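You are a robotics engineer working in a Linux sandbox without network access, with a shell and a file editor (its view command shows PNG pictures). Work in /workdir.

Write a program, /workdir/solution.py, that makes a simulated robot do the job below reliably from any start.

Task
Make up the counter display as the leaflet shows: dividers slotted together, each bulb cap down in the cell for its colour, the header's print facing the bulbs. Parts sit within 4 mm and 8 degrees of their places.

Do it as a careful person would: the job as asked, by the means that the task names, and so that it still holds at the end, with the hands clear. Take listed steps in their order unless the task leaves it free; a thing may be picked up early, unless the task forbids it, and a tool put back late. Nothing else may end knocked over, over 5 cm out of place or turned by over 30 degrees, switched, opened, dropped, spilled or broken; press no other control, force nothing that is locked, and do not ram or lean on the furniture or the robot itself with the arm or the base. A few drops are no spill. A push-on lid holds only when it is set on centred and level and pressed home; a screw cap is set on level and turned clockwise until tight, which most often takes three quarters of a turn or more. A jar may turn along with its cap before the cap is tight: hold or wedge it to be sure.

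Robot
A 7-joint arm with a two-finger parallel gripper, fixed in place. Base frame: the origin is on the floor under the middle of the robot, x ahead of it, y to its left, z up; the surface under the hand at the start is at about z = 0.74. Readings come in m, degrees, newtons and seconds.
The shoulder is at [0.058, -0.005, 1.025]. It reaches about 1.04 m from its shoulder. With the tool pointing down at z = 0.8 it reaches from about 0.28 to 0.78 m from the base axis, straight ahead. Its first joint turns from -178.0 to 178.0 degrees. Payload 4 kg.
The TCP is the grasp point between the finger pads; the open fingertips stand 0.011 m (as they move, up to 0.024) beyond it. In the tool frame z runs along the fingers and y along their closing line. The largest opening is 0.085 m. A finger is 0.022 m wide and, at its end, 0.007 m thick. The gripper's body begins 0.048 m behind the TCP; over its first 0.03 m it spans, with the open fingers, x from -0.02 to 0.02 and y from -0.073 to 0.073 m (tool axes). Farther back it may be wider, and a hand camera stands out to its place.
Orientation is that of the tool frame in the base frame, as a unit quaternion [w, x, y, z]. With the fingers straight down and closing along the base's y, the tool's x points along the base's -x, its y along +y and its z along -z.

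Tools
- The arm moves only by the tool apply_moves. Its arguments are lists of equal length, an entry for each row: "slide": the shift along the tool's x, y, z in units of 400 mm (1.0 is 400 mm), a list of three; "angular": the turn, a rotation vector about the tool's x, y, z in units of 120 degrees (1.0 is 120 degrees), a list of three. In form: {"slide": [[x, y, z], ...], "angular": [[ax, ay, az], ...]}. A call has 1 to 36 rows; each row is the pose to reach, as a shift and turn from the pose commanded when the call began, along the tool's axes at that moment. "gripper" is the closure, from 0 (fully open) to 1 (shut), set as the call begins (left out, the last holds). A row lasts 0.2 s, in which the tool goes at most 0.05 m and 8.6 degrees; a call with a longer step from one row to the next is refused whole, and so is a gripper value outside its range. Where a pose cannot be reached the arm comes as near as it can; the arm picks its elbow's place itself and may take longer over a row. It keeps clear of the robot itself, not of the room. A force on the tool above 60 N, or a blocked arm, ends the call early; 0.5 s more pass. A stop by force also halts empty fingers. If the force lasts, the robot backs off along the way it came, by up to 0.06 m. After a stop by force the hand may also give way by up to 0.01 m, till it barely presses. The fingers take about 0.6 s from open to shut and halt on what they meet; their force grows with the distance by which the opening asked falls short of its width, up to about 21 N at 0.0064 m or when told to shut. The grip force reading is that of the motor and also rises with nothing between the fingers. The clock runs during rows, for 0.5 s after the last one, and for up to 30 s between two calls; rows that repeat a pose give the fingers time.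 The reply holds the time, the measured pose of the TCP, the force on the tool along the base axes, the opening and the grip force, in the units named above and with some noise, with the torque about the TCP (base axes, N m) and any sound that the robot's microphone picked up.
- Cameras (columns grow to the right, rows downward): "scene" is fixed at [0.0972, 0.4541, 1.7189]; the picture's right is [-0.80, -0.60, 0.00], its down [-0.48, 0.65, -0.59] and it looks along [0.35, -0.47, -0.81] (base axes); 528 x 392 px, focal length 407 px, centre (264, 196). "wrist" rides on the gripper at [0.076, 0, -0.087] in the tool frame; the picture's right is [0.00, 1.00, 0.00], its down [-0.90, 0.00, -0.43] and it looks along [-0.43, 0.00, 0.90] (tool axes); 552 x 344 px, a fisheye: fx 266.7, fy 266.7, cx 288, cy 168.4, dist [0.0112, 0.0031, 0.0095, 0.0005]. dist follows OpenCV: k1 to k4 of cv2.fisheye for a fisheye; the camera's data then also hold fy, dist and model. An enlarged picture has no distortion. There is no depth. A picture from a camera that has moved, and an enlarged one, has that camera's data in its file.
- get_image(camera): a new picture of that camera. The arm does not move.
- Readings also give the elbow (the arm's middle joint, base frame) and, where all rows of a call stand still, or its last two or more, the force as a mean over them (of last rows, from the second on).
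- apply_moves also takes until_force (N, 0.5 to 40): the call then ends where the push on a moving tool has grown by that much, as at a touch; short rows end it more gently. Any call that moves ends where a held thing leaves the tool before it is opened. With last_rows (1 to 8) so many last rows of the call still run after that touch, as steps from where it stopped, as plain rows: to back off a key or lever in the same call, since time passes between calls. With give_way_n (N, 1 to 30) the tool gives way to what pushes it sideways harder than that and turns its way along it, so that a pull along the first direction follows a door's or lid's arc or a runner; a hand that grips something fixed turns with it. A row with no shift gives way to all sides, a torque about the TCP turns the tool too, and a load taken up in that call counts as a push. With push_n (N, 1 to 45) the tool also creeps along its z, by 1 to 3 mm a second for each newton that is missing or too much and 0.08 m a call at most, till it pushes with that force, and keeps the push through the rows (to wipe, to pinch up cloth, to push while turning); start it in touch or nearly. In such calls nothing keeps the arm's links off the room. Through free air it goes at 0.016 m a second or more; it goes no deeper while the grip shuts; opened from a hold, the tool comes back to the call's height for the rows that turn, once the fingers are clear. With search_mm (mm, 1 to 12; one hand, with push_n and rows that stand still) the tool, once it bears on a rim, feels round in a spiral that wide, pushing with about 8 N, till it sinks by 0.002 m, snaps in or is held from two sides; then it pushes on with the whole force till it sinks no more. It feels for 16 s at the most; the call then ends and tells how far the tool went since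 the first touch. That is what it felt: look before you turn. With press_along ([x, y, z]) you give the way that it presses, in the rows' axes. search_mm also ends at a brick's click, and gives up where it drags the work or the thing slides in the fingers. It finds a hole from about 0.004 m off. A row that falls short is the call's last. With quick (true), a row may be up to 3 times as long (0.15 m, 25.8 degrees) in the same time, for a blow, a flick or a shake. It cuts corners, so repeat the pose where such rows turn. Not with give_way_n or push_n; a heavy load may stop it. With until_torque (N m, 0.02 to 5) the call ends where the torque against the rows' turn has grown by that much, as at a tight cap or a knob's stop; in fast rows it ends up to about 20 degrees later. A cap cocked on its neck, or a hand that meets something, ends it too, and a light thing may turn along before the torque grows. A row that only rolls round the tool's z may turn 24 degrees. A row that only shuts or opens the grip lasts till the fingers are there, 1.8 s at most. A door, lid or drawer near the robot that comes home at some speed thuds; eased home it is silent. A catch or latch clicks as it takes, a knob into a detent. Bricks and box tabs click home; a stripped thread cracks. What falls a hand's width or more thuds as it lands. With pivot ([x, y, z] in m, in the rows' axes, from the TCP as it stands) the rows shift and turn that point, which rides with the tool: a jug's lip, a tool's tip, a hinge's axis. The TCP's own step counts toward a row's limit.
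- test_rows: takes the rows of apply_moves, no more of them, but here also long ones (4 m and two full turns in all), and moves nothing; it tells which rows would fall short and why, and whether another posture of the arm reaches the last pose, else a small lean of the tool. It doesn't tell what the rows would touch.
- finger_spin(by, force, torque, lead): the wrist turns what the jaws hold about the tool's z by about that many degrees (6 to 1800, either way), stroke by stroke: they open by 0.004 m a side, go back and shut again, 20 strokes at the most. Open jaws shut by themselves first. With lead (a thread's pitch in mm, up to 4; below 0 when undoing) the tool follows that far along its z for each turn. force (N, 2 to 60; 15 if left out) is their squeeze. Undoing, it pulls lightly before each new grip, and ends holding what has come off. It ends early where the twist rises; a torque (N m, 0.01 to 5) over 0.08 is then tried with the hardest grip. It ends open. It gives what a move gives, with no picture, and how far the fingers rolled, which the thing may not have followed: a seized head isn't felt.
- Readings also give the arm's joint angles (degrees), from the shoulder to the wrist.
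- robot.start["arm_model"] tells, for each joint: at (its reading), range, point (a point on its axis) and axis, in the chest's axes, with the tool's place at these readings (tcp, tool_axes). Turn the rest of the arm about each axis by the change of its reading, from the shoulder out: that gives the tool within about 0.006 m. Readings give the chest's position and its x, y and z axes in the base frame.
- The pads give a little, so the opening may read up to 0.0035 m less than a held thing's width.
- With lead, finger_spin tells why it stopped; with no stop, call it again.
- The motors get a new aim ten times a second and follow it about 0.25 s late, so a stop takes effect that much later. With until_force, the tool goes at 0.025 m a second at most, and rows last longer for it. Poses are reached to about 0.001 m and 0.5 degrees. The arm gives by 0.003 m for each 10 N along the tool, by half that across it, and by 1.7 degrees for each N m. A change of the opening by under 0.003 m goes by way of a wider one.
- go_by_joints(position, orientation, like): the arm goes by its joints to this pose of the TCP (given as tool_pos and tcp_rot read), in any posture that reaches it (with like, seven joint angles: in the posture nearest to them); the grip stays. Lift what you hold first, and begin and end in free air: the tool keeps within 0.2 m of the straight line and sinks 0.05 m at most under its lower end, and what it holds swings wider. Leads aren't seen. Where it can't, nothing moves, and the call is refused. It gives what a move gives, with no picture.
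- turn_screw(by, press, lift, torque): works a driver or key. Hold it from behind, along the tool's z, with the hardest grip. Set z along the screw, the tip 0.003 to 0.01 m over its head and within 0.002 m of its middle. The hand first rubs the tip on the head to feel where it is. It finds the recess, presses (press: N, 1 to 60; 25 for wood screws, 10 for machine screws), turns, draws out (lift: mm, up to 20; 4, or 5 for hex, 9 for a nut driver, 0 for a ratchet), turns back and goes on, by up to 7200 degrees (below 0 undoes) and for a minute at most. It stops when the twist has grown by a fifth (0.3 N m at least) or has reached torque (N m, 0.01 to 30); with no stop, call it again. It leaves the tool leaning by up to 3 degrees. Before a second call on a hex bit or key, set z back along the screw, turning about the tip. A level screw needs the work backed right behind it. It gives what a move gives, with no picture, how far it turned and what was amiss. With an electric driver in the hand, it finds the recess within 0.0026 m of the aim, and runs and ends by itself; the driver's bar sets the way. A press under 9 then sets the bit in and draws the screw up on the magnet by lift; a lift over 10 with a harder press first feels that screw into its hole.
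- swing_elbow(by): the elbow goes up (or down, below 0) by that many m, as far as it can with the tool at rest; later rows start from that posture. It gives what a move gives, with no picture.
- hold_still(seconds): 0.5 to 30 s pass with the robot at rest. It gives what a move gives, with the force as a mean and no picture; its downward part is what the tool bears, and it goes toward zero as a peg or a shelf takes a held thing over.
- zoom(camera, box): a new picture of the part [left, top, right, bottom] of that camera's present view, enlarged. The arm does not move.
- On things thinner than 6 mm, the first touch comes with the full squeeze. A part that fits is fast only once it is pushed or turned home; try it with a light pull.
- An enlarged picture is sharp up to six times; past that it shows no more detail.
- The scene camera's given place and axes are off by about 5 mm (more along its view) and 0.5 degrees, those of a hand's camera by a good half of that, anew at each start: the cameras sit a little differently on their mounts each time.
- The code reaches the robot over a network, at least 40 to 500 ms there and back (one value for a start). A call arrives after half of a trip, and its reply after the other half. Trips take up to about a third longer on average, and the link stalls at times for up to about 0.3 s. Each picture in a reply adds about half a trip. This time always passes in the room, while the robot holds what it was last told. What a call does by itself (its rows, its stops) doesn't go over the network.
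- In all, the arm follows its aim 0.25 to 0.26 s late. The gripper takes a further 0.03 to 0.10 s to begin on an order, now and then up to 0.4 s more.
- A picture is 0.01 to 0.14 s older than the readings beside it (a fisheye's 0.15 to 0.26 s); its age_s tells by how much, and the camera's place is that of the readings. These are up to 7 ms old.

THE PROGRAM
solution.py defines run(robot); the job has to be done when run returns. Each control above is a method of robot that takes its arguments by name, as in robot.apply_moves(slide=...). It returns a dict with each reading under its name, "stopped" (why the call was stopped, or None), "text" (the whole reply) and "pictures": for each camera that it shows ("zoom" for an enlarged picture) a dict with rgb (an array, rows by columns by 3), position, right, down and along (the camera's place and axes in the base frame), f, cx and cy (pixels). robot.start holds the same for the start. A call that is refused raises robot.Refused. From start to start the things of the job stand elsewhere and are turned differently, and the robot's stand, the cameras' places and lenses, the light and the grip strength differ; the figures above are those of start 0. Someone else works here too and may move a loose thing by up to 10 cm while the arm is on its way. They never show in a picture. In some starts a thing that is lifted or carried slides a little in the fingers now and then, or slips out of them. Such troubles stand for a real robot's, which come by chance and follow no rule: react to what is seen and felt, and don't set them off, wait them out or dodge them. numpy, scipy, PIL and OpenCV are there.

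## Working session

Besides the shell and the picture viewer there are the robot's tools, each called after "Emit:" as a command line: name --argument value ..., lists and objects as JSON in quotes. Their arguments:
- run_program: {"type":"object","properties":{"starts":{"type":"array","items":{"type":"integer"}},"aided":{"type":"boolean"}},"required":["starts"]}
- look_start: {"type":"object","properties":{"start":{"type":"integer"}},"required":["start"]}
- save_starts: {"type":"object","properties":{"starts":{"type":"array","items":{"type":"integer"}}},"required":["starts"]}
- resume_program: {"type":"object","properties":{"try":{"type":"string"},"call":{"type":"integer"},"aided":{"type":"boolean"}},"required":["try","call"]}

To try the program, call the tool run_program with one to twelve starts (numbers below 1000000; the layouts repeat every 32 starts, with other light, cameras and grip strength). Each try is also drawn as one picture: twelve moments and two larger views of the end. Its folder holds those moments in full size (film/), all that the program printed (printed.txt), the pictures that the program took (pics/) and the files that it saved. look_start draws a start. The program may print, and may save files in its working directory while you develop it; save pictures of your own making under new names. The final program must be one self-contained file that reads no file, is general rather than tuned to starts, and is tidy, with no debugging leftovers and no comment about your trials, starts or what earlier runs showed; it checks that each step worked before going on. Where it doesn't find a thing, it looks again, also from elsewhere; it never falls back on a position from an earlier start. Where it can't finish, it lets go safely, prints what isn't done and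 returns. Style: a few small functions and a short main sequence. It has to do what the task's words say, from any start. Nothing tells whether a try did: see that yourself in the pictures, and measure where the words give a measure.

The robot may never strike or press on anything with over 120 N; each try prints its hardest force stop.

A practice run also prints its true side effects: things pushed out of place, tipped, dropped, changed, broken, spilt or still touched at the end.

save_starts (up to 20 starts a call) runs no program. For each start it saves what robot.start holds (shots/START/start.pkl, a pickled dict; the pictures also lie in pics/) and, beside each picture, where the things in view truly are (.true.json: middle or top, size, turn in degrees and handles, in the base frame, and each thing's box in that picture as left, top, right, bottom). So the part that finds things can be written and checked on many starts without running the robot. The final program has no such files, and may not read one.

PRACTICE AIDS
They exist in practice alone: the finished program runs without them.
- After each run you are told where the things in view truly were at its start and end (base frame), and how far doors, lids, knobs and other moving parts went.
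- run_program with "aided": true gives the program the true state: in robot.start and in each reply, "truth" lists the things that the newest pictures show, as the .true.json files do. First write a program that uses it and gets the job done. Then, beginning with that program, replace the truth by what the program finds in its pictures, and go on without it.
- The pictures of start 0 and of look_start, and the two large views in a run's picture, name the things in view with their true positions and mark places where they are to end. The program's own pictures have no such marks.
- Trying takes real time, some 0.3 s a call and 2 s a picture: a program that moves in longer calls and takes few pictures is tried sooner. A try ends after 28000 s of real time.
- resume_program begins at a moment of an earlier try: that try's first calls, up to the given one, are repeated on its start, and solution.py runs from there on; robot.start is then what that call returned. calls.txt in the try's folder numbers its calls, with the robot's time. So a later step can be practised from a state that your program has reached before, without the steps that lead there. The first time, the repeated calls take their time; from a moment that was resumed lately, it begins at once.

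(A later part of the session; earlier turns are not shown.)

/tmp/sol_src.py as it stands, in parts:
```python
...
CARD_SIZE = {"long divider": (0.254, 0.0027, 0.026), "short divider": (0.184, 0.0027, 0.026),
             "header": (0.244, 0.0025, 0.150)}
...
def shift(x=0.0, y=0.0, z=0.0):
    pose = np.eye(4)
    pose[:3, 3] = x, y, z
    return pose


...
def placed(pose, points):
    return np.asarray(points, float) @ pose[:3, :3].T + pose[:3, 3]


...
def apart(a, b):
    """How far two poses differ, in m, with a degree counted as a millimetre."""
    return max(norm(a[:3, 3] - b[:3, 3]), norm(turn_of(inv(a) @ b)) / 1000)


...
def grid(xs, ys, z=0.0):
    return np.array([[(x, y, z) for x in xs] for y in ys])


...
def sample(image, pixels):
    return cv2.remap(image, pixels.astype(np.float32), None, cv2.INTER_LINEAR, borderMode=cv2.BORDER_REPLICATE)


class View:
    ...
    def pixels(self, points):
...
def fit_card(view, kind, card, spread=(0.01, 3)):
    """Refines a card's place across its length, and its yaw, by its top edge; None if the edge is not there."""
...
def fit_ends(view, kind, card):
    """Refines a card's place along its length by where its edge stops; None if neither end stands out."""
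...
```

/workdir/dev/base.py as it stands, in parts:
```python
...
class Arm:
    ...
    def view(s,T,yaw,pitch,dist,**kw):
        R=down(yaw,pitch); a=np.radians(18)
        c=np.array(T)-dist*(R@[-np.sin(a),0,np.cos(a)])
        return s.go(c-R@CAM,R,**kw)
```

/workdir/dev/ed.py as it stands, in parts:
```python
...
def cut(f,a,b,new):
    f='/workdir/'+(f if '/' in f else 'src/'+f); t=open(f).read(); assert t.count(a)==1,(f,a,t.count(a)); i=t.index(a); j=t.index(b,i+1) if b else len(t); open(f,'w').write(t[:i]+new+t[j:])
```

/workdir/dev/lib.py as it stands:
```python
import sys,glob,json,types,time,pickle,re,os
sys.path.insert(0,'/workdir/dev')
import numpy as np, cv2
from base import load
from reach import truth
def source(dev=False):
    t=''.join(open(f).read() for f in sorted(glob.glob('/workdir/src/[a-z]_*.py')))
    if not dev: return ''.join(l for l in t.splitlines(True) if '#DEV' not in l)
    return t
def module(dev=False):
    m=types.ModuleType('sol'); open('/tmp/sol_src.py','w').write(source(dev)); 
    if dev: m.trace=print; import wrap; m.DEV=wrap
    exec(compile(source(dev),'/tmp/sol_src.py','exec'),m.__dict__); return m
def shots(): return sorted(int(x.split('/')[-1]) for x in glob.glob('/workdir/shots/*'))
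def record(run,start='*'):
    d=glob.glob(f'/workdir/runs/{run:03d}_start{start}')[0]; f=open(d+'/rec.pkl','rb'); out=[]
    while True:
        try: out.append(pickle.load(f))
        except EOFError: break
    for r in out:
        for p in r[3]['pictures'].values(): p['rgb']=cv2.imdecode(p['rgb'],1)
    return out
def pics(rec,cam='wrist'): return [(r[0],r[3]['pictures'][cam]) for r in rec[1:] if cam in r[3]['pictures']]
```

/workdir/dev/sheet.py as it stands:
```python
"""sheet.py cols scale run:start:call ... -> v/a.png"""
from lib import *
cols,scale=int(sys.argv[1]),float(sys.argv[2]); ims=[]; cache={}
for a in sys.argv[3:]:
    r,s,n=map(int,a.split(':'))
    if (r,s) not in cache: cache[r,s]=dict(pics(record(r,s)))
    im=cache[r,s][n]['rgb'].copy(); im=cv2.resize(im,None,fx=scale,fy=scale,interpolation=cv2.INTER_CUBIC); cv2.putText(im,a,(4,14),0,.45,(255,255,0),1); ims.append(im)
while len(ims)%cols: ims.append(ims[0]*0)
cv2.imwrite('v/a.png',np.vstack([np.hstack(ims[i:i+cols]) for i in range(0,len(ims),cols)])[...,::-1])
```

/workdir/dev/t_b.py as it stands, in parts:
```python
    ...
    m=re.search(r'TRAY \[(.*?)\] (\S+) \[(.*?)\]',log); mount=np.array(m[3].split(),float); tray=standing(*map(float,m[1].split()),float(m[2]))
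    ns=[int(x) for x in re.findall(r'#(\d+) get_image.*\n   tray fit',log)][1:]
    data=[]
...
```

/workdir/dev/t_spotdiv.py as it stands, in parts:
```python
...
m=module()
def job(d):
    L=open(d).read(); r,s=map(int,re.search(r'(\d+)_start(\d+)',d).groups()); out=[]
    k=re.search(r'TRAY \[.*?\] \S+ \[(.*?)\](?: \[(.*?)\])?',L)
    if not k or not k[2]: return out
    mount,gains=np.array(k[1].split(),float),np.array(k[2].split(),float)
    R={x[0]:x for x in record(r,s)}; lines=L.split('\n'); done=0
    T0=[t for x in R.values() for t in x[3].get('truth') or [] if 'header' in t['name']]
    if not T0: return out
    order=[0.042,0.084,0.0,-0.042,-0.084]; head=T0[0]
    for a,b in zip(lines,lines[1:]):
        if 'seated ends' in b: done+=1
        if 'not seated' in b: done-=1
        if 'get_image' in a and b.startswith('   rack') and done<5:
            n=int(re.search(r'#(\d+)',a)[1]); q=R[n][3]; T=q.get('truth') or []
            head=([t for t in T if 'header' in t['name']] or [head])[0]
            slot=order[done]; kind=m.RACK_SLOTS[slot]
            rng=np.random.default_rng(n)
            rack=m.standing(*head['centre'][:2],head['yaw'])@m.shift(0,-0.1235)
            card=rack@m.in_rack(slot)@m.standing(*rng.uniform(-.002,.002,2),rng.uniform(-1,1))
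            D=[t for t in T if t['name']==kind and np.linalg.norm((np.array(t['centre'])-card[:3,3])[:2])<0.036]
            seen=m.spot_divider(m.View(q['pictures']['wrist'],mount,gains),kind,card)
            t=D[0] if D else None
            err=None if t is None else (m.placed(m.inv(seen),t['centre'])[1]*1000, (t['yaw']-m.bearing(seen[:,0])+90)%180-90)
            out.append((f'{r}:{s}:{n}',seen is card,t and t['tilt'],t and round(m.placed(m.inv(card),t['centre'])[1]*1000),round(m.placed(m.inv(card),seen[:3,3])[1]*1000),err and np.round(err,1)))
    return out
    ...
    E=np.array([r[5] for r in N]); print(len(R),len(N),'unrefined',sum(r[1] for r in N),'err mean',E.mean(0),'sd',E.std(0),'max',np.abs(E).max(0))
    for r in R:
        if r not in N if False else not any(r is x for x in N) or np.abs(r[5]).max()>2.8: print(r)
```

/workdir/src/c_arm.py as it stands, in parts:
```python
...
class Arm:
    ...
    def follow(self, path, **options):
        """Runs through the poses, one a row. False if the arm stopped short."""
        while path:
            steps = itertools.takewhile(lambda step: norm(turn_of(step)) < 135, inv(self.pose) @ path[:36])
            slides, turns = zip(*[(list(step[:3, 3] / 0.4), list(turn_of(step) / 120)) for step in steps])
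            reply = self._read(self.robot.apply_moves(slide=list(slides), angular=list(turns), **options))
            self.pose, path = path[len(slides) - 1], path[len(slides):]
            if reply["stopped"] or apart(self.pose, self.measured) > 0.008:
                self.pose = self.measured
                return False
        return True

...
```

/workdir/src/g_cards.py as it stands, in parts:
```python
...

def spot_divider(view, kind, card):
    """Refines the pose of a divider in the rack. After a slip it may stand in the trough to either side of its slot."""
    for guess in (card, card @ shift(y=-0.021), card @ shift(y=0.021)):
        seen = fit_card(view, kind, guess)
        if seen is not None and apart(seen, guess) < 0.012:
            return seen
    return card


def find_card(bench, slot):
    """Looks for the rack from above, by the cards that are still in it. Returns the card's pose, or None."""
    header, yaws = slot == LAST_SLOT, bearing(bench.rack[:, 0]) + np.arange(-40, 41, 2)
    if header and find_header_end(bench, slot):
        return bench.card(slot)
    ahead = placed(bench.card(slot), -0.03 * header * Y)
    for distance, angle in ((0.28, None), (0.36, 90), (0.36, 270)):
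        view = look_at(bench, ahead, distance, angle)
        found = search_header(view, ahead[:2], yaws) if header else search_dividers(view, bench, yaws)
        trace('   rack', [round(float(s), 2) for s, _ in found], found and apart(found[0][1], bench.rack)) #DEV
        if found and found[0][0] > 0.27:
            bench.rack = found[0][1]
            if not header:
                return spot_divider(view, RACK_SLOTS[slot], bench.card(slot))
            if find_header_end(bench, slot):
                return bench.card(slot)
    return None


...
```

Emit:
run_program --starts '[1025,1032,1006,1009,1010,1016]' --aided true

```text
start 1025: the program ran to its end; ended at 601 s after 266 calls; force stops 0; side effects: none; picture: runs/060_start1025/film.png
truly, at the start (base frame, m): display tray middle [0.584, -0.193, 0.769], turned -137.0 degrees; long divider middle [0.819, -0.028, 0.761], turned -126.0 degrees; long divider middle [0.853, -0.052, 0.761], turned -126.0 degrees; short divider middle [0.716, 0.045, 0.761], turned -126.0 degrees; short divider middle [0.75, 0.021, 0.761], turned -126.0 degrees; short divider middle [0.784, -0.004, 0.761], turned -126.0 degrees; header card middle [0.885, -0.075, 0.823], turned -126.0 degrees; yellow party bulb middle [0.357, -0.594, 0.759], turned -121.0 degrees; blue party bulb middle [0.586, -0.585, 0.776], turned 75.0 degrees; green party bulb middle [0.228, -0.3, 0.776], turned 5.0 degrees; red party bulb middle [0.442, -0.388, 0.78], turned -135.0 degrees; blue party bulb middle [0.538, -0.439, 0.776], turned -121.0 degrees; green party bulb middle [0.126, -0.406, 0.776], turned -52.0 degrees; red party bulb middle [0.406, -0.487, 0.776], turned -164.0 degrees; yellow party bulb middle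 [0.359, -0.16, 0.776], turned -160.0 degrees; green party bulb middle [0.158, -0.504, 0.776], turned 48.0 degrees
truly, at the end (base frame, m): display tray middle [0.584, -0.194, 0.769], turned -137.0 degrees; long divider middle [0.602, -0.214, 0.775], turned -137.0 degrees; long divider middle [0.56, -0.168, 0.775], turned 43.0 degrees; short divider middle [0.535, -0.233, 0.775], turned -47.0 degrees; short divider middle [0.581, -0.191, 0.775], turned -47.0 degrees; short divider middle [0.627, -0.148, 0.775], turned -47.0 degrees; header card middle [0.886, -0.075, 0.823], turned -125.0 degrees; yellow party bulb middle [0.357, -0.594, 0.759], turned -121.0 degrees; blue party bulb middle [0.586, -0.585, 0.776], turned 75.0 degrees; green party bulb middle [0.228, -0.3, 0.776], turned 5.0 degrees; red party bulb middle [0.442, -0.388, 0.78], turned -135.0 degrees; blue party bulb middle [0.538, -0.439, 0.776], turned -121.0 degrees; green party bulb middle [0.126, -0.406, 0.776], turned -52.0 degrees; red party bulb middle [0.406, -0.487, 0.776], turned -164.0 degrees; yellow party bulb middle [0.359, -0.16, 0.776], turned -160.0 degrees; green party bulb middle [0.158, -0.504, 0.776], turned 48.0 degrees
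Going after a long divider again: staged.
Going after a long divider again: staged.
Going after a long divider again: a thing slipped out of the fingers.
Going after a short divider again: staged.
Going after a short divider again: staged.
Going after a short divider again: staged.
DONE 5
calls 266 real s 375

start 1032: the program ran to its end; ended at 506 s after 260 calls; force stops 0; side effects: none; picture: runs/060_start1032/film.png
truly, at the start (base frame, m): display tray middle [0.546, 0.126, 0.769], turned -85.0 degrees; long divider middle [0.51, 0.446, 0.761], turned -107.0 degrees; long divider middle [0.55, 0.434, 0.761], turned -107.0 degrees; short divider middle [0.389, 0.484, 0.761], turned -107.0 degrees; short divider middle [0.429, 0.471, 0.761], turned -107.0 degrees; short divider middle [0.469, 0.459, 0.761], turned -107.0 degrees; header card middle [0.587, 0.422, 0.823], turned -107.0 degrees; yellow party bulb middle [0.693, -0.361, 0.776], turned -152.0 degrees; blue party bulb middle [0.345, -0.284, 0.776], turned 8.0 degrees; green party bulb middle [0.775, -0.226, 0.776], turned 68.0 degrees; red party bulb middle [0.658, -0.063, 0.776], turned -10.0 degrees; blue party bulb middle [0.509, -0.413, 0.776], turned 179.0 degrees; green party bulb middle [0.374, -0.163, 0.776], turned 10.0 degrees; red party bulb middle [0.525, -0.112, 0.78], turned -90.0 degrees; yellow party bulb middle [0.378, -0.082, 0.776], turned -39.0 degrees; green party bulb middle [0.686, -0.156, 0.776], turned 32.0 degrees
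truly, at the end (base frame, m): display tray middle [0.546, 0.126, 0.769], turned -85.0 degrees; long divider middle [0.574, 0.128, 0.775], turned 95.0 degrees; long divider middle [0.512, 0.122, 0.775], turned 95.0 degrees; short divider middle [0.549, 0.063, 0.775], turned -175.0 degrees; short divider middle [0.542, 0.125, 0.775], turned -175.0 degrees; short divider middle [0.537, 0.187, 0.775], turned 5.0 degrees; header card middle [0.587, 0.421, 0.823], turned -108.0 degrees; yellow party bulb middle [0.693, -0.361, 0.776], turned -152.0 degrees; blue party bulb middle [0.345, -0.284, 0.776], turned 8.0 degrees; green party bulb middle [0.775, -0.226, 0.776], turned 68.0 degrees; red party bulb middle [0.658, -0.063, 0.776], turned -10.0 degrees; blue party bulb middle [0.509, -0.413, 0.776], turned 179.0 degrees; green party bulb middle [0.374, -0.163, 0.776], turned 10.0 degrees; red party bulb middle [0.525, -0.112, 0.78], turned -90.0 degrees; yellow party bulb middle [0.378, -0.082, 0.776], turned -39.0 degrees; green party bulb middle [0.686, -0.156, 0.776], turned 32.0 degrees
Going after a long divider again: staged.
Going after a long divider again: staged.
Going after a short divider again: staged.
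Going after a short divider again: staged.
Going after a short divider again: staged.
DONE 5
calls 260 real s 322

start 1006: the program ran to its end; ended at 787 s after 334 calls; force stops 0; side effects: none; picture: runs/060_start1006/film.png
truly, at the start (base frame, m): display tray middle [0.382, 0.456, 0.769], turned 45.0 degrees; long divider middle [0.166, 0.707, 0.761], turned -24.0 degrees; long divider middle [0.183, 0.745, 0.761], turned -24.0 degrees; short divider middle [0.116, 0.591, 0.761], turned -24.0 degrees; short divider middle [0.133, 0.63, 0.761], turned -24.0 degrees; short divider middle [0.15, 0.668, 0.761], turned -24.0 degrees; header card middle [0.199, 0.781, 0.823], turned -24.0 degrees; yellow party bulb middle [0.598, 0.312, 0.776], turned 72.0 degrees; blue party bulb middle [0.732, 0.099, 0.776], turned 112.0 degrees; green party bulb middle [0.726, 0.32, 0.776], turned 100.0 degrees; red party bulb middle [0.665, -0.001, 0.776], turned -103.0 degrees; blue party bulb middle [0.573, 0.169, 0.78], turned -45.0 degrees; green party bulb middle [0.495, 0.058, 0.776], turned -51.0 degrees; red party bulb middle [0.158, 0.42, 0.776], turned -32.0 degrees; yellow party bulb middle [0.23, 0.295, 0.776], turned -20.0 degrees; green party bulb middle [0.406, 0.251, 0.776], turned -44.0 degrees
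truly, at the end (base frame, m): display tray middle [0.379, 0.452, 0.769], turned 46.0 degrees; long divider middle [0.36, 0.472, 0.775], turned 46.0 degrees; long divider middle [0.405, 0.429, 0.775], turned -134.0 degrees; short divider middle [0.426, 0.494, 0.775], turned -44.0 degrees; short divider middle [0.382, 0.45, 0.775], turned 136.0 degrees; short divider middle [0.339, 0.406, 0.775], turned -44.0 degrees; header card middle [0.2, 0.78, 0.823], turned -24.0 degrees; yellow party bulb middle [0.598, 0.312, 0.776], turned 72.0 degrees; blue party bulb middle [0.732, 0.099, 0.776], turned 112.0 degrees; green party bulb middle [0.726, 0.32, 0.776], turned 100.0 degrees; red party bulb middle [0.665, -0.001, 0.776], turned -103.0 degrees; green party bulb middle [0.495, 0.058, 0.776], turned -51.0 degrees; red party bulb middle [0.158, 0.42, 0.776], turned -32.0 degrees; yellow party bulb middle [0.23, 0.295, 0.776], turned -20.0 degrees; green party bulb middle [0.406, 0.251, 0.776], turned -44.0 degrees; yellow party bulb middle [0.413, 0.081, 0.776], turned -36.0 degrees
Going after a long divider again: staged.
Going after a long divider again: staged.
Going after a short divider again: staged.
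Going after a short divider again: a thing slipped out of the fingers.
Going after a short divider again: staged.
Going after a short divider again: staged.
DONE 5
calls 321 real s 470

start 1009: the program ran to its end; ended at 503 s after 224 calls; force stops 0; side effects: none; picture: runs/060_start1009/film.png
truly, at the start (base frame, m): display tray middle [0.478, -0.05, 0.769], turned -90.0 degrees; long divider middle [0.431, 0.294, 0.761], turned -76.0 degrees; long divider middle [0.471, 0.304, 0.761], turned -76.0 degrees; short divider middle [0.308, 0.263, 0.761], turned -76.0 degrees; short divider middle [0.349, 0.273, 0.761], turned -76.0 degrees; short divider middle [0.39, 0.283, 0.761], turned -76.0 degrees; header card middle [0.51, 0.314, 0.823], turned -76.0 degrees; yellow party bulb middle [0.581, -0.393, 0.776], turned -35.0 degrees; blue party bulb middle [0.734, -0.344, 0.776], turned 83.0 degrees; green party bulb middle [0.419, -0.53, 0.776], turned -112.0 degrees; red party bulb middle [0.318, -0.343, 0.776], turned 62.0 degrees; blue party bulb middle [0.312, -0.193, 0.776], turned 93.0 degrees; green party bulb middle [0.589, -0.525, 0.776], turned -12.0 degrees; red party bulb middle [0.62, -0.114, 0.776], turned 172.0 degrees; yellow party bulb middle [0.629, -0.291, 0.776], turned -125.0 degrees; green party bulb middle [0.413, -0.448, 0.78], turned -90.0 degrees
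truly, at the end (base frame, m): display tray middle [0.481, -0.055, 0.769], turned -90.0 degrees; long divider middle [0.508, -0.054, 0.775], turned -90.0 degrees; long divider middle [0.446, -0.055, 0.775], turned 90.0 degrees; short divider middle [0.477, -0.116, 0.775], turned -179.0 degrees; short divider middle [0.477, -0.055, 0.775], turned 180.0 degrees; short divider middle [0.477, 0.007, 0.775], turned -180.0 degrees; header card middle [0.509, 0.313, 0.823], turned -76.0 degrees; yellow party bulb middle [0.581, -0.393, 0.776], turned -35.0 degrees; blue party bulb middle [0.734, -0.344, 0.776], turned 83.0 degrees; green party bulb middle [0.419, -0.53, 0.776], turned -112.0 degrees; red party bulb middle [0.318, -0.343, 0.776], turned 62.0 degrees; blue party bulb middle [0.312, -0.193, 0.776], turned 93.0 degrees; green party bulb middle [0.589, -0.525, 0.776], turned -12.0 degrees; red party bulb middle [0.62, -0.114, 0.776], turned 172.0 degrees; yellow party bulb middle [0.629, -0.291, 0.776], turned -125.0 degrees; green party bulb middle [0.413, -0.448, 0.78], turned -90.0 degrees
Going after a long divider again: staged.
Going after a long divider again: staged.
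Going after a short divider again: staged.
Going after a short divider again: staged.
Going after a short divider again: staged.
DONE 5
calls 224 real s 320

start 1010: the program ran to its end; ended at 524 s after 256 calls; force stops 0; side effects: none; picture: runs/060_start1010/film.png
truly, at the start (base frame, m): display tray middle [0.438, 0.421, 0.769], turned 46.0 degrees; long divider middle [0.217, 0.582, 0.761], turned -41.0 degrees; long divider middle [0.244, 0.613, 0.761], turned -41.0 degrees; short divider middle [0.135, 0.486, 0.761], turned -41.0 degrees; short divider middle [0.162, 0.518, 0.761], turned -41.0 degrees; short divider middle [0.189, 0.55, 0.761], turned -41.0 degrees; header card middle [0.27, 0.644, 0.823], turned -41.0 degrees; yellow party bulb middle [0.676, 0.062, 0.776], turned -101.0 degrees; blue party bulb middle [0.657, 0.378, 0.776], turned 124.0 degrees; green party bulb middle [0.587, 0.029, 0.776], turned -109.0 degrees; red party bulb middle [0.238, 0.297, 0.776], turned -70.0 degrees; blue party bulb middle [0.573, 0.169, 0.78], turned -45.0 degrees; green party bulb middle [0.489, 0.048, 0.776], turned -83.0 degrees; red party bulb middle [0.431, 0.115, 0.776], turned 98.0 degrees; yellow party bulb middle [0.306, 0.254, 0.776], turned 79.0 degrees; green party bulb middle [0.354, 0.198, 0.776], turned -139.0 degrees
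truly, at the end (base frame, m): display tray middle [0.437, 0.415, 0.769], turned 50.0 degrees; long divider middle [0.415, 0.433, 0.775], turned 50.0 degrees; long divider middle [0.463, 0.393, 0.775], turned -130.0 degrees; short divider middle [0.478, 0.46, 0.775], turned -40.0 degrees; short divider middle [0.439, 0.413, 0.775], turned -40.0 degrees; short divider middle [0.4, 0.365, 0.775], turned -40.0 degrees; header card middle [0.27, 0.644, 0.823], turned -41.0 degrees; yellow party bulb middle [0.676, 0.062, 0.776], turned -101.0 degrees; blue party bulb middle [0.657, 0.378, 0.776], turned 124.0 degrees; green party bulb middle [0.587, 0.029, 0.776], turned -109.0 degrees; red party bulb middle [0.238, 0.297, 0.776], turned -70.0 degrees; blue party bulb middle [0.573, 0.169, 0.78], turned -45.0 degrees; green party bulb middle [0.489, 0.048, 0.776], turned -83.0 degrees; red party bulb middle [0.431, 0.115, 0.776], turned 98.0 degrees; yellow party bulb middle [0.306, 0.254, 0.776], turned 79.0 degrees; green party bulb middle [0.354, 0.198, 0.776], turned -139.0 degrees
Going after a long divider again: staged.
Going after a long divider again: staged.
Going after a short divider again: staged.
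Going after a short divider again: staged.
Going after a short divider again: staged.
DONE 5
calls 256 real s 343

start 1016: the program ran to its end; ended at 369 s after 138 calls; force stops 0; side effects: cd long0 is still touched; picture: runs/060_start1016/film.png
truly, at the start (base frame, m): display tray middle [0.303, 0.515, 0.769], turned -45.0 degrees; long divider middle [0.045, 0.735, 0.761], turned -30.0 degrees; long divider middle [0.066, 0.772, 0.761], turned -30.0 degrees; short divider middle [-0.019, 0.626, 0.761], turned -30.0 degrees; short divider middle [0.003, 0.663, 0.761], turned -30.0 degrees; short divider middle [0.024, 0.699, 0.761], turned -30.0 degrees; header card middle [0.086, 0.806, 0.823], turned -30.0 degrees; yellow party bulb middle [0.715, 0.412, 0.776], turned 109.0 degrees; blue party bulb middle [0.381, 0.238, 0.776], turned -25.0 degrees; green party bulb middle [0.53, 0.572, 0.776], turned 18.0 degrees; red party bulb middle [0.625, 0.275, 0.78], turned -49.0 degrees; blue party bulb middle [0.619, 0.446, 0.776], turned -131.0 degrees; green party bulb middle [0.561, 0.493, 0.776], turned -38.0 degrees; red party bulb middle [0.447, 0.153, 0.776], turned -166.0 degrees; yellow party bulb middle [0.159, 0.441, 0.776], turned 141.0 degrees; green party bulb middle [0.677, 0.33, 0.776], turned 124.0 degrees
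truly, at the end (base frame, m): display tray middle [0.324, 0.509, 0.769], turned -43.0 degrees; long divider middle [0.023, 0.702, 1.006], turned -25.0 degrees; long divider middle [0.066, 0.772, 0.761], turned -30.0 degrees; short divider middle [-0.019, 0.626, 0.761], turned -30.0 degrees; short divider middle [0.003, 0.663, 0.761], turned -30.0 degrees; short divider middle [0.023, 0.698, 0.761], turned -30.0 degrees; header card middle [0.086, 0.806, 0.823], turned -30.0 degrees; yellow party bulb middle [0.715, 0.412, 0.776], turned 109.0 degrees; blue party bulb middle [0.381, 0.238, 0.776], turned -25.0 degrees; green party bulb middle [0.53, 0.572, 0.776], turned 18.0 degrees; red party bulb middle [0.625, 0.275, 0.78], turned -49.0 degrees; blue party bulb middle [0.619, 0.446, 0.776], turned -131.0 degrees; green party bulb middle [0.561, 0.493, 0.776], turned -38.0 degrees; red party bulb middle [0.447, 0.153, 0.776], turned -166.0 degrees; yellow party bulb middle [0.159, 0.441, 0.776], turned 141.0 degrees; green party bulb middle [0.677, 0.33, 0.776], turned 124.0 degrees
Going after a long divider again: staged.
Going after a long divider again: a thing slipped out of the fingers.
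UNFINISHED a long divider would not go in
DONE 0
calls 138 real s 278
```

```bash
cd /workdir && sed -n '/test drop/,$p' runs/060_start1016/log.txt | grep -v "tray fit\|rows': [0-9]*} t=.* $" | sed -E 's/ T=\[[^]]*\]//; s/ j=\[[^]]*\]//; s/apply_moves/mv/; s/get_image.*/img/; s/np.float(32|64)//g; s/, .size.*tilt/ tilt/' | cut -c1-190 | head -110
```

```text
NOTE test drop long divider 0.004
  #23 mv {'gripper': 0.8, 'rows': 4} t=45.4 p=[0.0946, 0.6844, 0.968] F=[0.3, -0.4, 0.7] w=0.0167 g=0.1  heard: thud
  #24 hold_still {'seconds': 1.0} t=47.0 p=[0.0945, 0.6844, 0.9677] F=[-0.7, 0.3, 0.3] w=0.0167 g=0.0  
NOTE card slipped
  #26 mv {'rows': 5} t=49.7 p=[0.0939, 0.6833, 0.987] F=[0.1, -0.4, -0.6] w=0.0188 g=0.0  out of reach, approached as far as the arm can: row 2 (row 2: joint 4 at its end (1 is at the should
  #28 img
   stray 0.11164944 [-0.0063  0.6009  0.742 ]
  #30 img
   stray 0.108180195 [0.276  0.3725 0.79  ]
  #32 img
   rack [0.47, 0.4, 0.16, 0.07] 0.006324555320336761
   card fit [0. 0.] 0 40
   card fit [ 0.0005 -1.3073] 38 40
   from slot [  0.  -20.5   0. ]
GRIP ((0.09099999999999997), 180, 10, -12, 0) 31.54241522934119
  #34 img
   card fit [ 0.0002 -0.1496] 9 9
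   end 1 True 8.5 0.1302234 -0.22074885666370392
   TRUE card err mm [-0.5  0.6  0. ] yaw -0.3 tilt 0
  #38 mv {'rows': 16} t=79.3 p=[0.2585, 0.5971, 0.9712] F=[4.3, -1.0, 0.5] w=0.0 g=19.7 stopped in row 9: the held thing left the tool; the commanded pose is now the measured one stopped in 
NOTE card slipped
  #42 img
   stray 0.06301739 [0.1244 0.6588 0.79  ]
  #45 img
   stray 0.14791232 [0.1244 0.7368 0.758 ]
  #47 img
   stray 0.35037714 [0.0693 0.7808 0.742 ]
  #50 img
   stray 0.12004734 [0.0413 0.6948 0.742 ]
  #52 img
   rack [0.43, 0.36, 0.16, 0.11] 0.00447213595499958
   card fit [0. 0.] 0 40
   card fit [-0.0047 -0.459 ] 35 40
   from slot [  0.  -25.7   0. ]
GRIP ((0.05199999999999996), 180, 0, -3, 0) 44.13682403520352
  #54 img
   card fit [0.0006 0.0035] 32 30
   end 1 False -41.5 0.3304991 0.2496064454317093
   TRUE card err mm [28.1  0.3  0. ] yaw -0.3 tilt 0
  #55 mv {'until_force': 4.0, 'rows': 10} t=126.1 p=[0.0797, 0.687, 0.7913] F=[0.2, 0.6, 0.7] w=0.0106 g=0.1 stopped in row 10: the force on the tool changed by as much as was asked; the com
  #59 img
   stray 0.11845241 [-0.0016  0.6003  0.742 ]
  #62 img
   stray 0.28059468 [0.0684 0.7783 0.742 ]
  #64 img
   stray 0.25882107 [0.0716 0.7637 0.758 ]
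  #67 img
   stray 0.12154703 [0.0536 0.6877 0.758 ]
  #69 img
   stray 0.077559955 [0.276  0.3725 0.79  ]
  #72 img
   stray 0.09794262 [0.16   0.6245 0.79  ]
  #74 img
   rack [0.37, 0.34, 0.1, 0.09] 0.00447213595499958
   card fit [ 0.0038 -2.2467] 2 40
   card fit [-0.     -2.4444] 33 40
   from slot [  0. -21.   0.]
GRIP ((-0.065), 0, 25, -9, 0) 38.41417268509154
  #76 img
   card fit [-0.0002  0.0456] 8 13
  #78 img
   stray 0.11953948 [0.0916 0.8337 0.742 ]
  #81 img
   stray 0.35815644 [0.0736 0.7797 0.742 ]
  #83 img
   stray 0.23429734 [0.071 0.763 0.758]
  #86 img
   stray 0.111399345 [0.051 0.689 0.758]
  #88 img
   stray 0.10197213 [0.276  0.3725 0.79  ]
  #91 img
   stray 0.09601936 [0.16   0.6245 0.79  ]
  #93 img
   rack [0.38, 0.34, 0.1, 0.1] 0.0020000000000000018
   card fit [0. 0.] 0 40
   card fit [-0.0008 -2.4673] 33 40
   from slot [  0.  -21.8   0. ]
GRIP ((0.05199999999999996), 180, 0, -3, 0) 40.5606780978569
  #96 img
   card fit [-0.0005  0.0707] 30 30
   end 1 False -40.2 0.33081028 0.2503252625465393
   TRUE card err mm [29.6  0.3  0. ] yaw -0.4 tilt 0
  #101 img
   end 1 False -38.7 0.37604094 0.30701744556427
   held None tray [-0.0002  0.0005]
  #105 mv {'until_force': 5.0, 'rows': 9} t=257.5 p=[0.36, 0.4988, 0.8161] F=[0.6, -0.8, 0.7] w=0.0027 g=19.8 stopped in row 6: the force on the tool changed by as much as was asked; the com
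   short of seat 0.014635301284571689
NOTE pressed 0 15
NOTE pressed 0 15
  #108 mv {'push_n': 7, 'press_along': [(-0.005541373389013609), (0.0022969112640608357), (0.9999820085279579)], 'search_mm': 4, 'rows': 6} t=277.9 p=[0.3617, 0.4985, 0.8151] F=[-0.5, 0.7, 7
NOTE pressed 1 14
  #111 img
   end 1 False -39.5 0.35684323 0.2875833511352539
   held None tray [0.0032 0.0013]
  #114 mv {'until_force': 5.0, 'rows': 9} t=286.0 p=[0.3627, 0.4985, 0.8151] F=[1.3, -0.6, 1.2] w=0.0027 g=18.8 stopped in row 5: the force on the tool changed by as much as was asked; the c
   short of seat 0.013546687215115316
NOTE pressed 0 14
NOTE pressed 0 14
  #117 mv {'push_n': 7, 'press_along': [(-0.00033424366363078674), (0.004461252252892359), (0.9999899927046818)], 'search_mm': 5, 'rows': 6} t=306.3 p=[0.3684, 0.4947, 0.8143] F=[0.9, 3.5, 5
NOTE pressed 1 13
  #120 img
   end 1 False -39.2 0.35956275 0.26178261637687683
   held None tray [0.0055 0.0025]
  #123 mv {'until_force': 5.0, 'rows': 9} t=314.6 p=[0.369, 0.4964, 0.8143] F=[-0.6, -0.6, 0.4] w=0.0027 g=19.4 stopped in row 5: the force on the tool changed by as much as was asked; the c
   short of seat 0.012709306368930862
NOTE pressed 0 13
NOTE pressed 0 13
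  #126 mv {'push_n': 7, 'press_along': [(-0.0), (-0.0), (0.9999999999999999)], 'search_mm': 7, 'rows': 6} t=334.9 p=[0.3751, 0.493, 0.8136] F=[0.2, 3.0, 4.7] w=0.0027 g=20.2  the tool went s
NOTE pressed 1 12
  #129 img
```

```bash
cd /workdir && python dev/sheet.py 3 0.85 60:1016:34 60:1016:52 60:1016:54 60:1016:76 60:1016:96 60:1016:101; grep -A1 "#3[5-8] " runs/060_start1016/log.txt | sed -E 's/ T=\[[^]]*\]//' | cut -c1-330
```

```text
  #35 apply_moves {'until_force': 4.0, 'rows': 9} t=74.0 p=[0.1335, 0.6663, 0.7865] F=[0.0, 0.0, 0.8] w=0.0106 g=0.0 j=[76, 73, -6, 29, -7, 86, -110]  
  #36 apply_moves {'gripper': 1.0, 'rows': 1} t=75.0 p=[0.1334, 0.6663, 0.7865] F=[1.4, 0.0, -1.0] w=0.0025 g=19.3 j=[76, 73, -6, 29, -7, 86, -110]  
  #37 apply_moves {'rows': 7} t=77.0 p=[0.1343, 0.6657, 0.8172] F=[0.9, 0.8, 0.5] w=0.0025 g=19.5 j=[76, 71, -6, 27, -7, 89, -111]  
  #38 apply_moves {'rows': 16} t=79.3 p=[0.2585, 0.5971, 0.9712] F=[4.3, -1.0, 0.5] w=0.0 g=19.7 j=[65, 53, -5, 37, -7, 94, -106] stopped in row 9: the held thing left the tool; the commanded pose is now the measured one stopped in row 9: the held thing left the tool; the commanded pose is now the measured one
NOTE card slipped
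```

View /workdir/v/a.png

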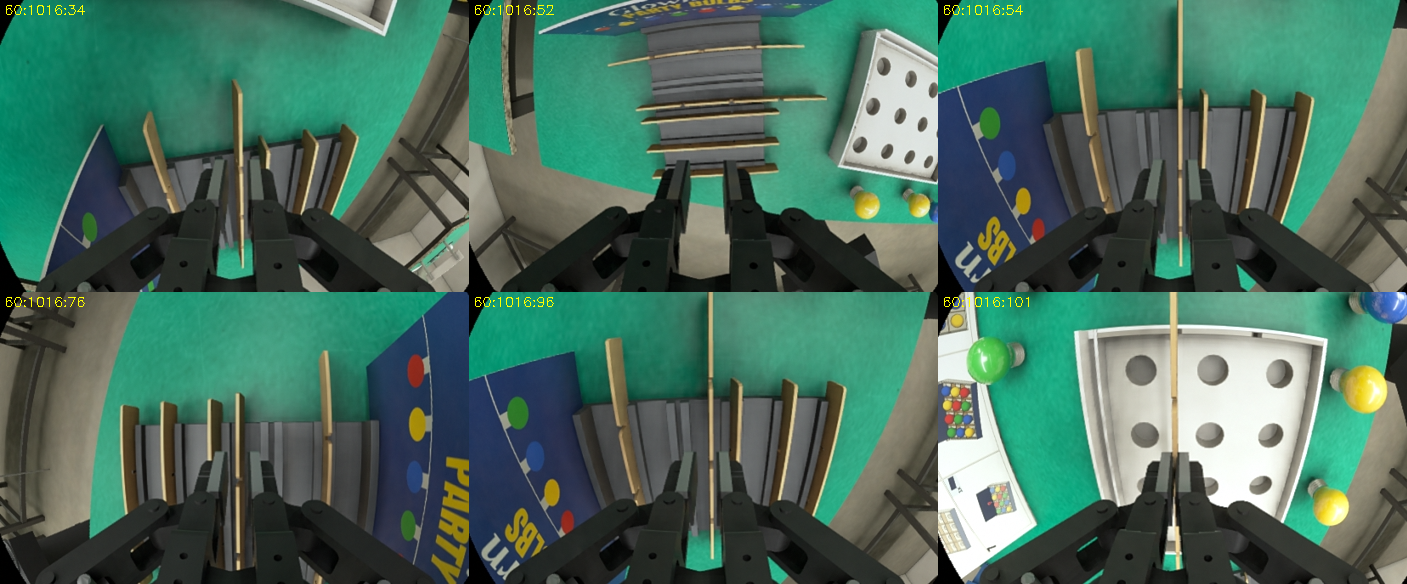

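```bash
cd /workdir && python - <<'E'
import sys; sys.path.insert(0,'dev')
from ed import sub,cut
cut('g_cards.py','def spot_divider','def find_card','''def spot_divider(view, kind, card):
    """Refines a divider's pose in the rack. After a slip it may stand shifted, or in a trough beside its slot."""
    for guess in (card, card @ shift(y=-0.021), card @ shift(y=0.021)):
        seen = fit_card(view, kind, guess)
        if seen is not None and apart(seen, guess) < 0.012:
            centred = fit_ends(view, kind, seen)
            return seen if centred is None else centred
    return card


''')
t=open('dev/t_spotdiv.py').read()
t=t.replace("<0.036]","<0.05 and abs(m.placed(m.inv(card),t['centre'])[1])<0.034]").replace("%180-90)","%180-90, m.placed(m.inv(seen),t['centre'])[0]*1000, m.placed(m.inv(card),t['centre'])[0]*1000)").replace("np.abs(r[5]).max()>2.8","np.abs(r[5][:3]).max()>4")
t=t.replace("    for r in R:","    print('along unrefined',sum(abs(r[5][2]-r[5][3])<0.2 for r in N))\n    for r in R:").replace("if r not in N if False else not any(r is x for x in N) or","if r[5] is not None and abs(r[5][3])>6 or r[5] is not None and")
open('dev/t_spotdiv.py','w').write(t)
E
OMP_NUM_THREADS=1 OPENBLAS_NUM_THREADS=1 timeout 560 python dev/t_spotdiv.py | sed 's/array//' | head -70
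```

```text
433 392 unrefined 0 err mean [ 0.2791 -0.064   0.6087  0.1423] sd [0.944  0.3417 3.752  3.5283] max [ 3.1  1.2 24.6 30.8]
along unrefined 68
('44:133:31', False, 0, 1, 2, ([-0.4,  1.2, 17.1, -1.7]))
('44:135:32', False, 0, 0, 0, ([-0.9,  0.1, 14. ,  1.5]))
('45:160:33', False, 0, 0, 1, ([-0. ,  0. , 19.4, -0.1]))
('46:160:34', False, 0, -1, -1, ([ 0.2,  0. , 18.2,  1.7]))
('47:194:32', False, 0, -1, 1, ([ -1.7,   0.1, -11.5,   0.8]))
('48:153:32', False, 0, 0, -1, ([ 0.1, -0.1, 19.1,  1.1]))
('49:159:32', False, 0, 0, -1, ([ 1. ,  0.2, 15.4,  0.4]))
('49:164:16', False, 0, 0, 0, ([ 0.4,  0.3, -5.2, -0.9]))
('49:165:33', False, 0, -1, 0, ([-0.5, -0.4, 14.6,  0.1]))
('50:192:16', False, 0, 1, 1, ([-0.8,  0.2,  4.1, -0.9]))
('50:192:33', False, 0, -1, -1, ([ 0.1,  0.3,  8.4, -0.1]))
('50:197:33', False, 0, -1, 0, ([-0.6, -0.5, 19.4,  0.1]))
('50:199:33', False, 0, 0, -2, ([ 1.4,  0.2, 16.8,  0.3]))
('57:1024:16', False, 0, 1, 1, ([-0.4,  0.3, -4.9, -0.9]))
('57:1024:120', False, 0, 4, 3, ([ 1. , -0.4, -0.3, 30.8]))
('57:1024:154', False, 0, 5, 2, ([ 2.3, -0.5, 24.3, 24.2]))
('57:1025:35', False, 8, -24, -25, ([ 2.7,  0.8, 29.4, 29.5]))
('57:1025:49', False, 8, -24, -26, ([ 2.9,  0.9, 29.8, 29.8]))
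('57:1025:63', False, 8, -25, -28, ([ 2.7,  0.9, 29.2, 29.2]))
('57:1025:77', False, 8, -23, -26, ([ 2.8,  0.9, 28.3, 28.3]))
('57:1025:91', False, 8, -25, -28, ([ 2.7,  0.9, -2. , 29.8]))
('57:1025:105', False, 8, -25, -28, ([ 2.8,  0.9, 29. , 29. ]))
('57:1025:119', False, 8, -25, -26, ([ 2.6,  0.9, 27.1, 27.1]))
('57:1026:190', False, 0, -5, -8, ([ 3.1,  0.2, 23.4, 23.4]))
('57:1026:225', False, 0, 1, -1, ([1.8, 0.3, 0.6, 6.3]))
('57:1027:139', False, 0, 5, 7, ([-1.6,  0.1, -2.6, 25.8]))
('57:1027:251', False, 0, 4, 6, ([-2.1,  0.3,  6.3,  6.3]))
('57:1028:248', False, 0, -1, -2, ([ 1.1, -0.6, -1.2,  8.9]))
('57:1030:68', False, 0, -1, 0, ([ -1.1,  -0. , -12.4,  -0.1]))
('57:1030:87', False, 6, -10, -13, ([ 3.4,  0.9, 41.9, 42. ]))
('57:1030:106', False, 6, -7, -1, ([-6.6, -1.8,  3.7, 40.3]))
('57:1030:109', False, 6, -11, -12, ([ 1.9,  0.4, 41.8, 41.9]))
('57:1030:128', False, 6, -9, -3, ([-6.5, -1.6,  4.2, 41.5]))
('57:1030:131', False, 6, -10, -11, ([ 1.8,  0.4, 41.5, 41.6]))
('58:1030:34', False, 0, 1, 0, ([ 0.9, -0.2, 24.6, 24.6]))
('59:1006:37', False, 0, -23, -22, ([-0.8, -0.1,  7.4,  7.4]))
('59:1006:57', False, 0, -22, -23, ([ 0.8, -0.1,  6.9,  6.9]))
('59:1006:78', False, 0, -24, -25, ([ 1.2, -0.2,  8.2,  8.2]))
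('59:1006:99', False, 0, -23, -23, ([0.6, 0.3, 7.8, 7.9]))
('59:1006:120', False, 0, -20, -21, ([ 0.8, -0.2,  6.7,  6.6]))
('59:1006:141', False, 0, -24, -25, ([0.4, 0.3, 7.4, 7.4]))
('59:1006:162', False, 0, -21, -20, ([-0.8, -0.4, -1.5,  9.5]))
('59:1025:33', False, 0, -21, -21, ([-0. , -0.4, -1.7, 14.6]))
('59:1025:47', False, 0, -21, -21, ([ 0.1, -0.4, -1.4, 13.7]))
('59:1025:61', False, 0, -22, -21, ([-0.1, -0.5, -1.1, 15. ]))
('59:1025:75', False, 0, -19, -19, ([ 0. , -0.5, -1.4, 15.7]))
('59:1025:89', False, 0, -22, -21, ([-0.1, -0.4, -1.8, 14.2]))
('59:1025:103', False, 0, -19, -19, ([-0.2, -0.4, -1.9, 15.6]))
('59:1025:117', False, 0, -19, -19, ([ 0. , -0.4, -1.3, 13.1]))
('59:1029:49', False, 0, -1, 0, ([-1.2, -0. , 15.7,  0.5]))
('59:1032:71', False, 0, 0, -1, ([ 1.8,  0.3, -4.4,  0.3]))
('59:1033:144', False, 0, -2, -4, ([ 1.9, -0.1, -0.2,  6.7]))
('59:1033:180', False, 0, -3, -5, ([ 2.3, -0.4, -0.5,  6.2]))
('59:1034:35', False, 0, -3, -5, ([1.9, 0.1, 4.5, 4.5]))
('60:1006:37', False, 0, -24, -23, ([-1.1,  0. , -6.5, 12.3]))
('60:1006:54', False, 0, 0, 1, ([-0.5, -0.5, -4.1,  1.1]))
('60:1009:34', False, 0, -1, -2, ([ 1. ,  0.2,  0.7, 10.5]))
('60:1009:118', False, 0, 3, 1, ([ 2. , -0.6, -0.3,  7.8]))
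('60:1010:240', False, 0, 7, 9, ([-1.8,  0.7, -0.9,  7.1]))
('60:1016:32', False, 0, -19, -20, ([ 0.7, -0.4, -0.6, 16.9]))
('60:1016:52', False, 0, -25, -26, ([ 0.9, -0.3, -0.7, 29.6]))
('60:1016:74', False, 0, -25, -25, ([ 0.1, -0.3, -0.6, 28.4]))
('60:1016:93', False, 0, -25, -25, ([-0.2, -0.3, -0.5, 28.2]))
('60:1025:199', False, 0, -19, -19, ([ 0.5,  0.2, -0.7, 17.4]))
```

```bash
cd /workdir && python - <<'E'
import sys; sys.path.insert(0,'dev')
from ed import sub,cut
cut('g_cards.py','def spot_divider','def find_card','''def spot_divider(view, kind, card):
    """Refines a divider's pose in the rack. After a slip it may stand shifted, or in a trough beside its slot."""
    marks = np.arange(-0.19, 0.19, 0.002)
    for guess in (card, card @ shift(y=-0.021), card @ shift(y=0.021)):
        seen = fit_card(view, kind, guess)
        if seen is not None and apart(seen, guess) < 0.012:
            tan = sample(view.tan(), view.pixels(placed(seen, grid(marks, (-0.001, 0, 0.001))))).max(0)
            covered = [tan[np.abs(marks - mark) < CARD_SIZE[kind][0] / 2].sum() - 100 * abs(mark) for mark in marks]
            return seen @ shift(marks[np.argmax(covered)])
    return card


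''')
t=open('dev/t_spotdiv.py').read()
t=t.replace("if r[5] is not None and abs(r[5][3])>6 or r[5] is not None and","if r[5] is not None and")
open('dev/t_spotdiv.py','w').write(t)
E
OMP_NUM_THREADS=1 OPENBLAS_NUM_THREADS=1 timeout 560 python dev/t_spotdiv.py | sed 's/array//' | head -50
```

```text
433 392 unrefined 0 err mean [ 0.2791 -0.064  -0.1773  0.1423] sd [0.944  0.3417 3.3989 3.5283] max [ 3.1  1.2 40.2 30.8]
along unrefined 353
('44:120:16', False, 0, 0, 1, ([ -0.5,   0.2, -18.3,  -0.3]))
('44:134:16', False, 0, 0, 2, ([ -1.2,   0.1, -40.2,  -0.2]))
('44:136:31', False, 0, 2, 2, ([ 0.4,  0.1, 19.7, -2.3]))
('47:190:16', False, 0, 0, 1, ([ -0.7,   0.5, -10.3,  -0.3]))
('48:142:16', False, 0, 0, 2, ([ -1.5,  -0.3, -15. ,   1. ]))
('48:143:79', False, 0, 4, 2, ([ 1.4, -0.5, -4.2, -4.1]))
('48:151:92', False, 0, 1, -2, ([3. , 0. , 4.7, 4.6]))
('49:164:32', False, 0, 0, 0, ([-0.3,  0.5, 17.8,  1.8]))
('57:1024:120', False, 0, 4, 3, ([ 1. , -0.4,  8.8, 30.8]))
('57:1025:35', False, 8, -24, -27, ([  2.7,   0.8, -10.6,  29.5]))
('57:1025:49', False, 8, -24, -27, ([  2.9,   0.9, -12.2,  29.8]))
('57:1025:63', False, 8, -25, -28, ([  2.7,   0.9, -10.8,  29.2]))
('57:1025:77', False, 8, -23, -26, ([  2.8,   0.9, -11.7,  28.3]))
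('57:1025:91', False, 8, -25, -28, ([  2.7,   0.9, -14.3,  29.8]))
('57:1025:105', False, 8, -25, -28, ([  2.8,   0.9, -13. ,  29. ]))
('57:1025:119', False, 8, -25, -27, ([  2.6,   0.9, -12.9,  27.1]))
('57:1028:248', False, 0, -1, -2, ([ 1.1, -0.6,  8.9,  8.9]))
('57:1030:87', False, 6, -10, -13, ([ 3.4,  0.9, 23.9, 42. ]))
('57:1030:106', False, 6, -7, -1, ([-6.6, -1.8, -5.8, 40.3]))
('57:1030:109', False, 6, -11, -13, ([ 1.9,  0.4,  7.8, 41.9]))
('57:1030:128', False, 6, -9, -3, ([ -6.5,  -1.6, -20.5,  41.5]))
('57:1030:131', False, 6, -10, -12, ([ 1.8,  0.4, -6.5, 41.6]))
('58:1030:34', False, 0, 1, 0, ([ 0.9, -0.2, 16.6, 24.6]))
('59:1006:37', False, 0, -23, -22, ([-0.8, -0.1,  7.4,  7.4]))
('59:1006:57', False, 0, -22, -23, ([ 0.8, -0.1,  6.9,  6.9]))
('59:1006:78', False, 0, -24, -25, ([ 1.2, -0.2,  8.2,  8.2]))
('59:1006:99', False, 0, -23, -23, ([0.6, 0.3, 7.8, 7.9]))
('59:1006:120', False, 0, -20, -21, ([ 0.8, -0.2,  6.7,  6.6]))
('59:1006:141', False, 0, -24, -25, ([0.4, 0.3, 7.4, 7.4]))
('59:1006:162', False, 0, -21, -20, ([-0.8, -0.4,  9.5,  9.5]))
('59:1033:144', False, 0, -2, -4, ([ 1.9, -0.1,  6.8,  6.7]))
('59:1033:180', False, 0, -3, -5, ([ 2.3, -0.4,  6.2,  6.2]))
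('59:1034:35', False, 0, -3, -5, ([1.9, 0.1, 4.5, 4.5]))
('59:1034:126', False, 0, 2, 1, ([1.7, 0.3, 4.3, 4.3]))
('59:1034:162', False, 0, -1, -3, ([ 2. , -0.5,  4.8,  4.8]))
('60:1006:37', False, 0, -24, -23, ([-1.1,  0. , 12.3, 12.3]))
('60:1009:34', False, 0, -1, -3, ([ 1. ,  0.2, 10.6, 10.5]))
('60:1009:118', False, 0, 3, 1, ([ 2. , -0.6,  5.8,  7.8]))
('60:1016:32', False, 0, -19, -20, ([ 0.7, -0.4, 16.9, 16.9]))
('60:1016:52', False, 0, -25, -26, ([ 0.9, -0.3,  5.6, 29.6]))
```

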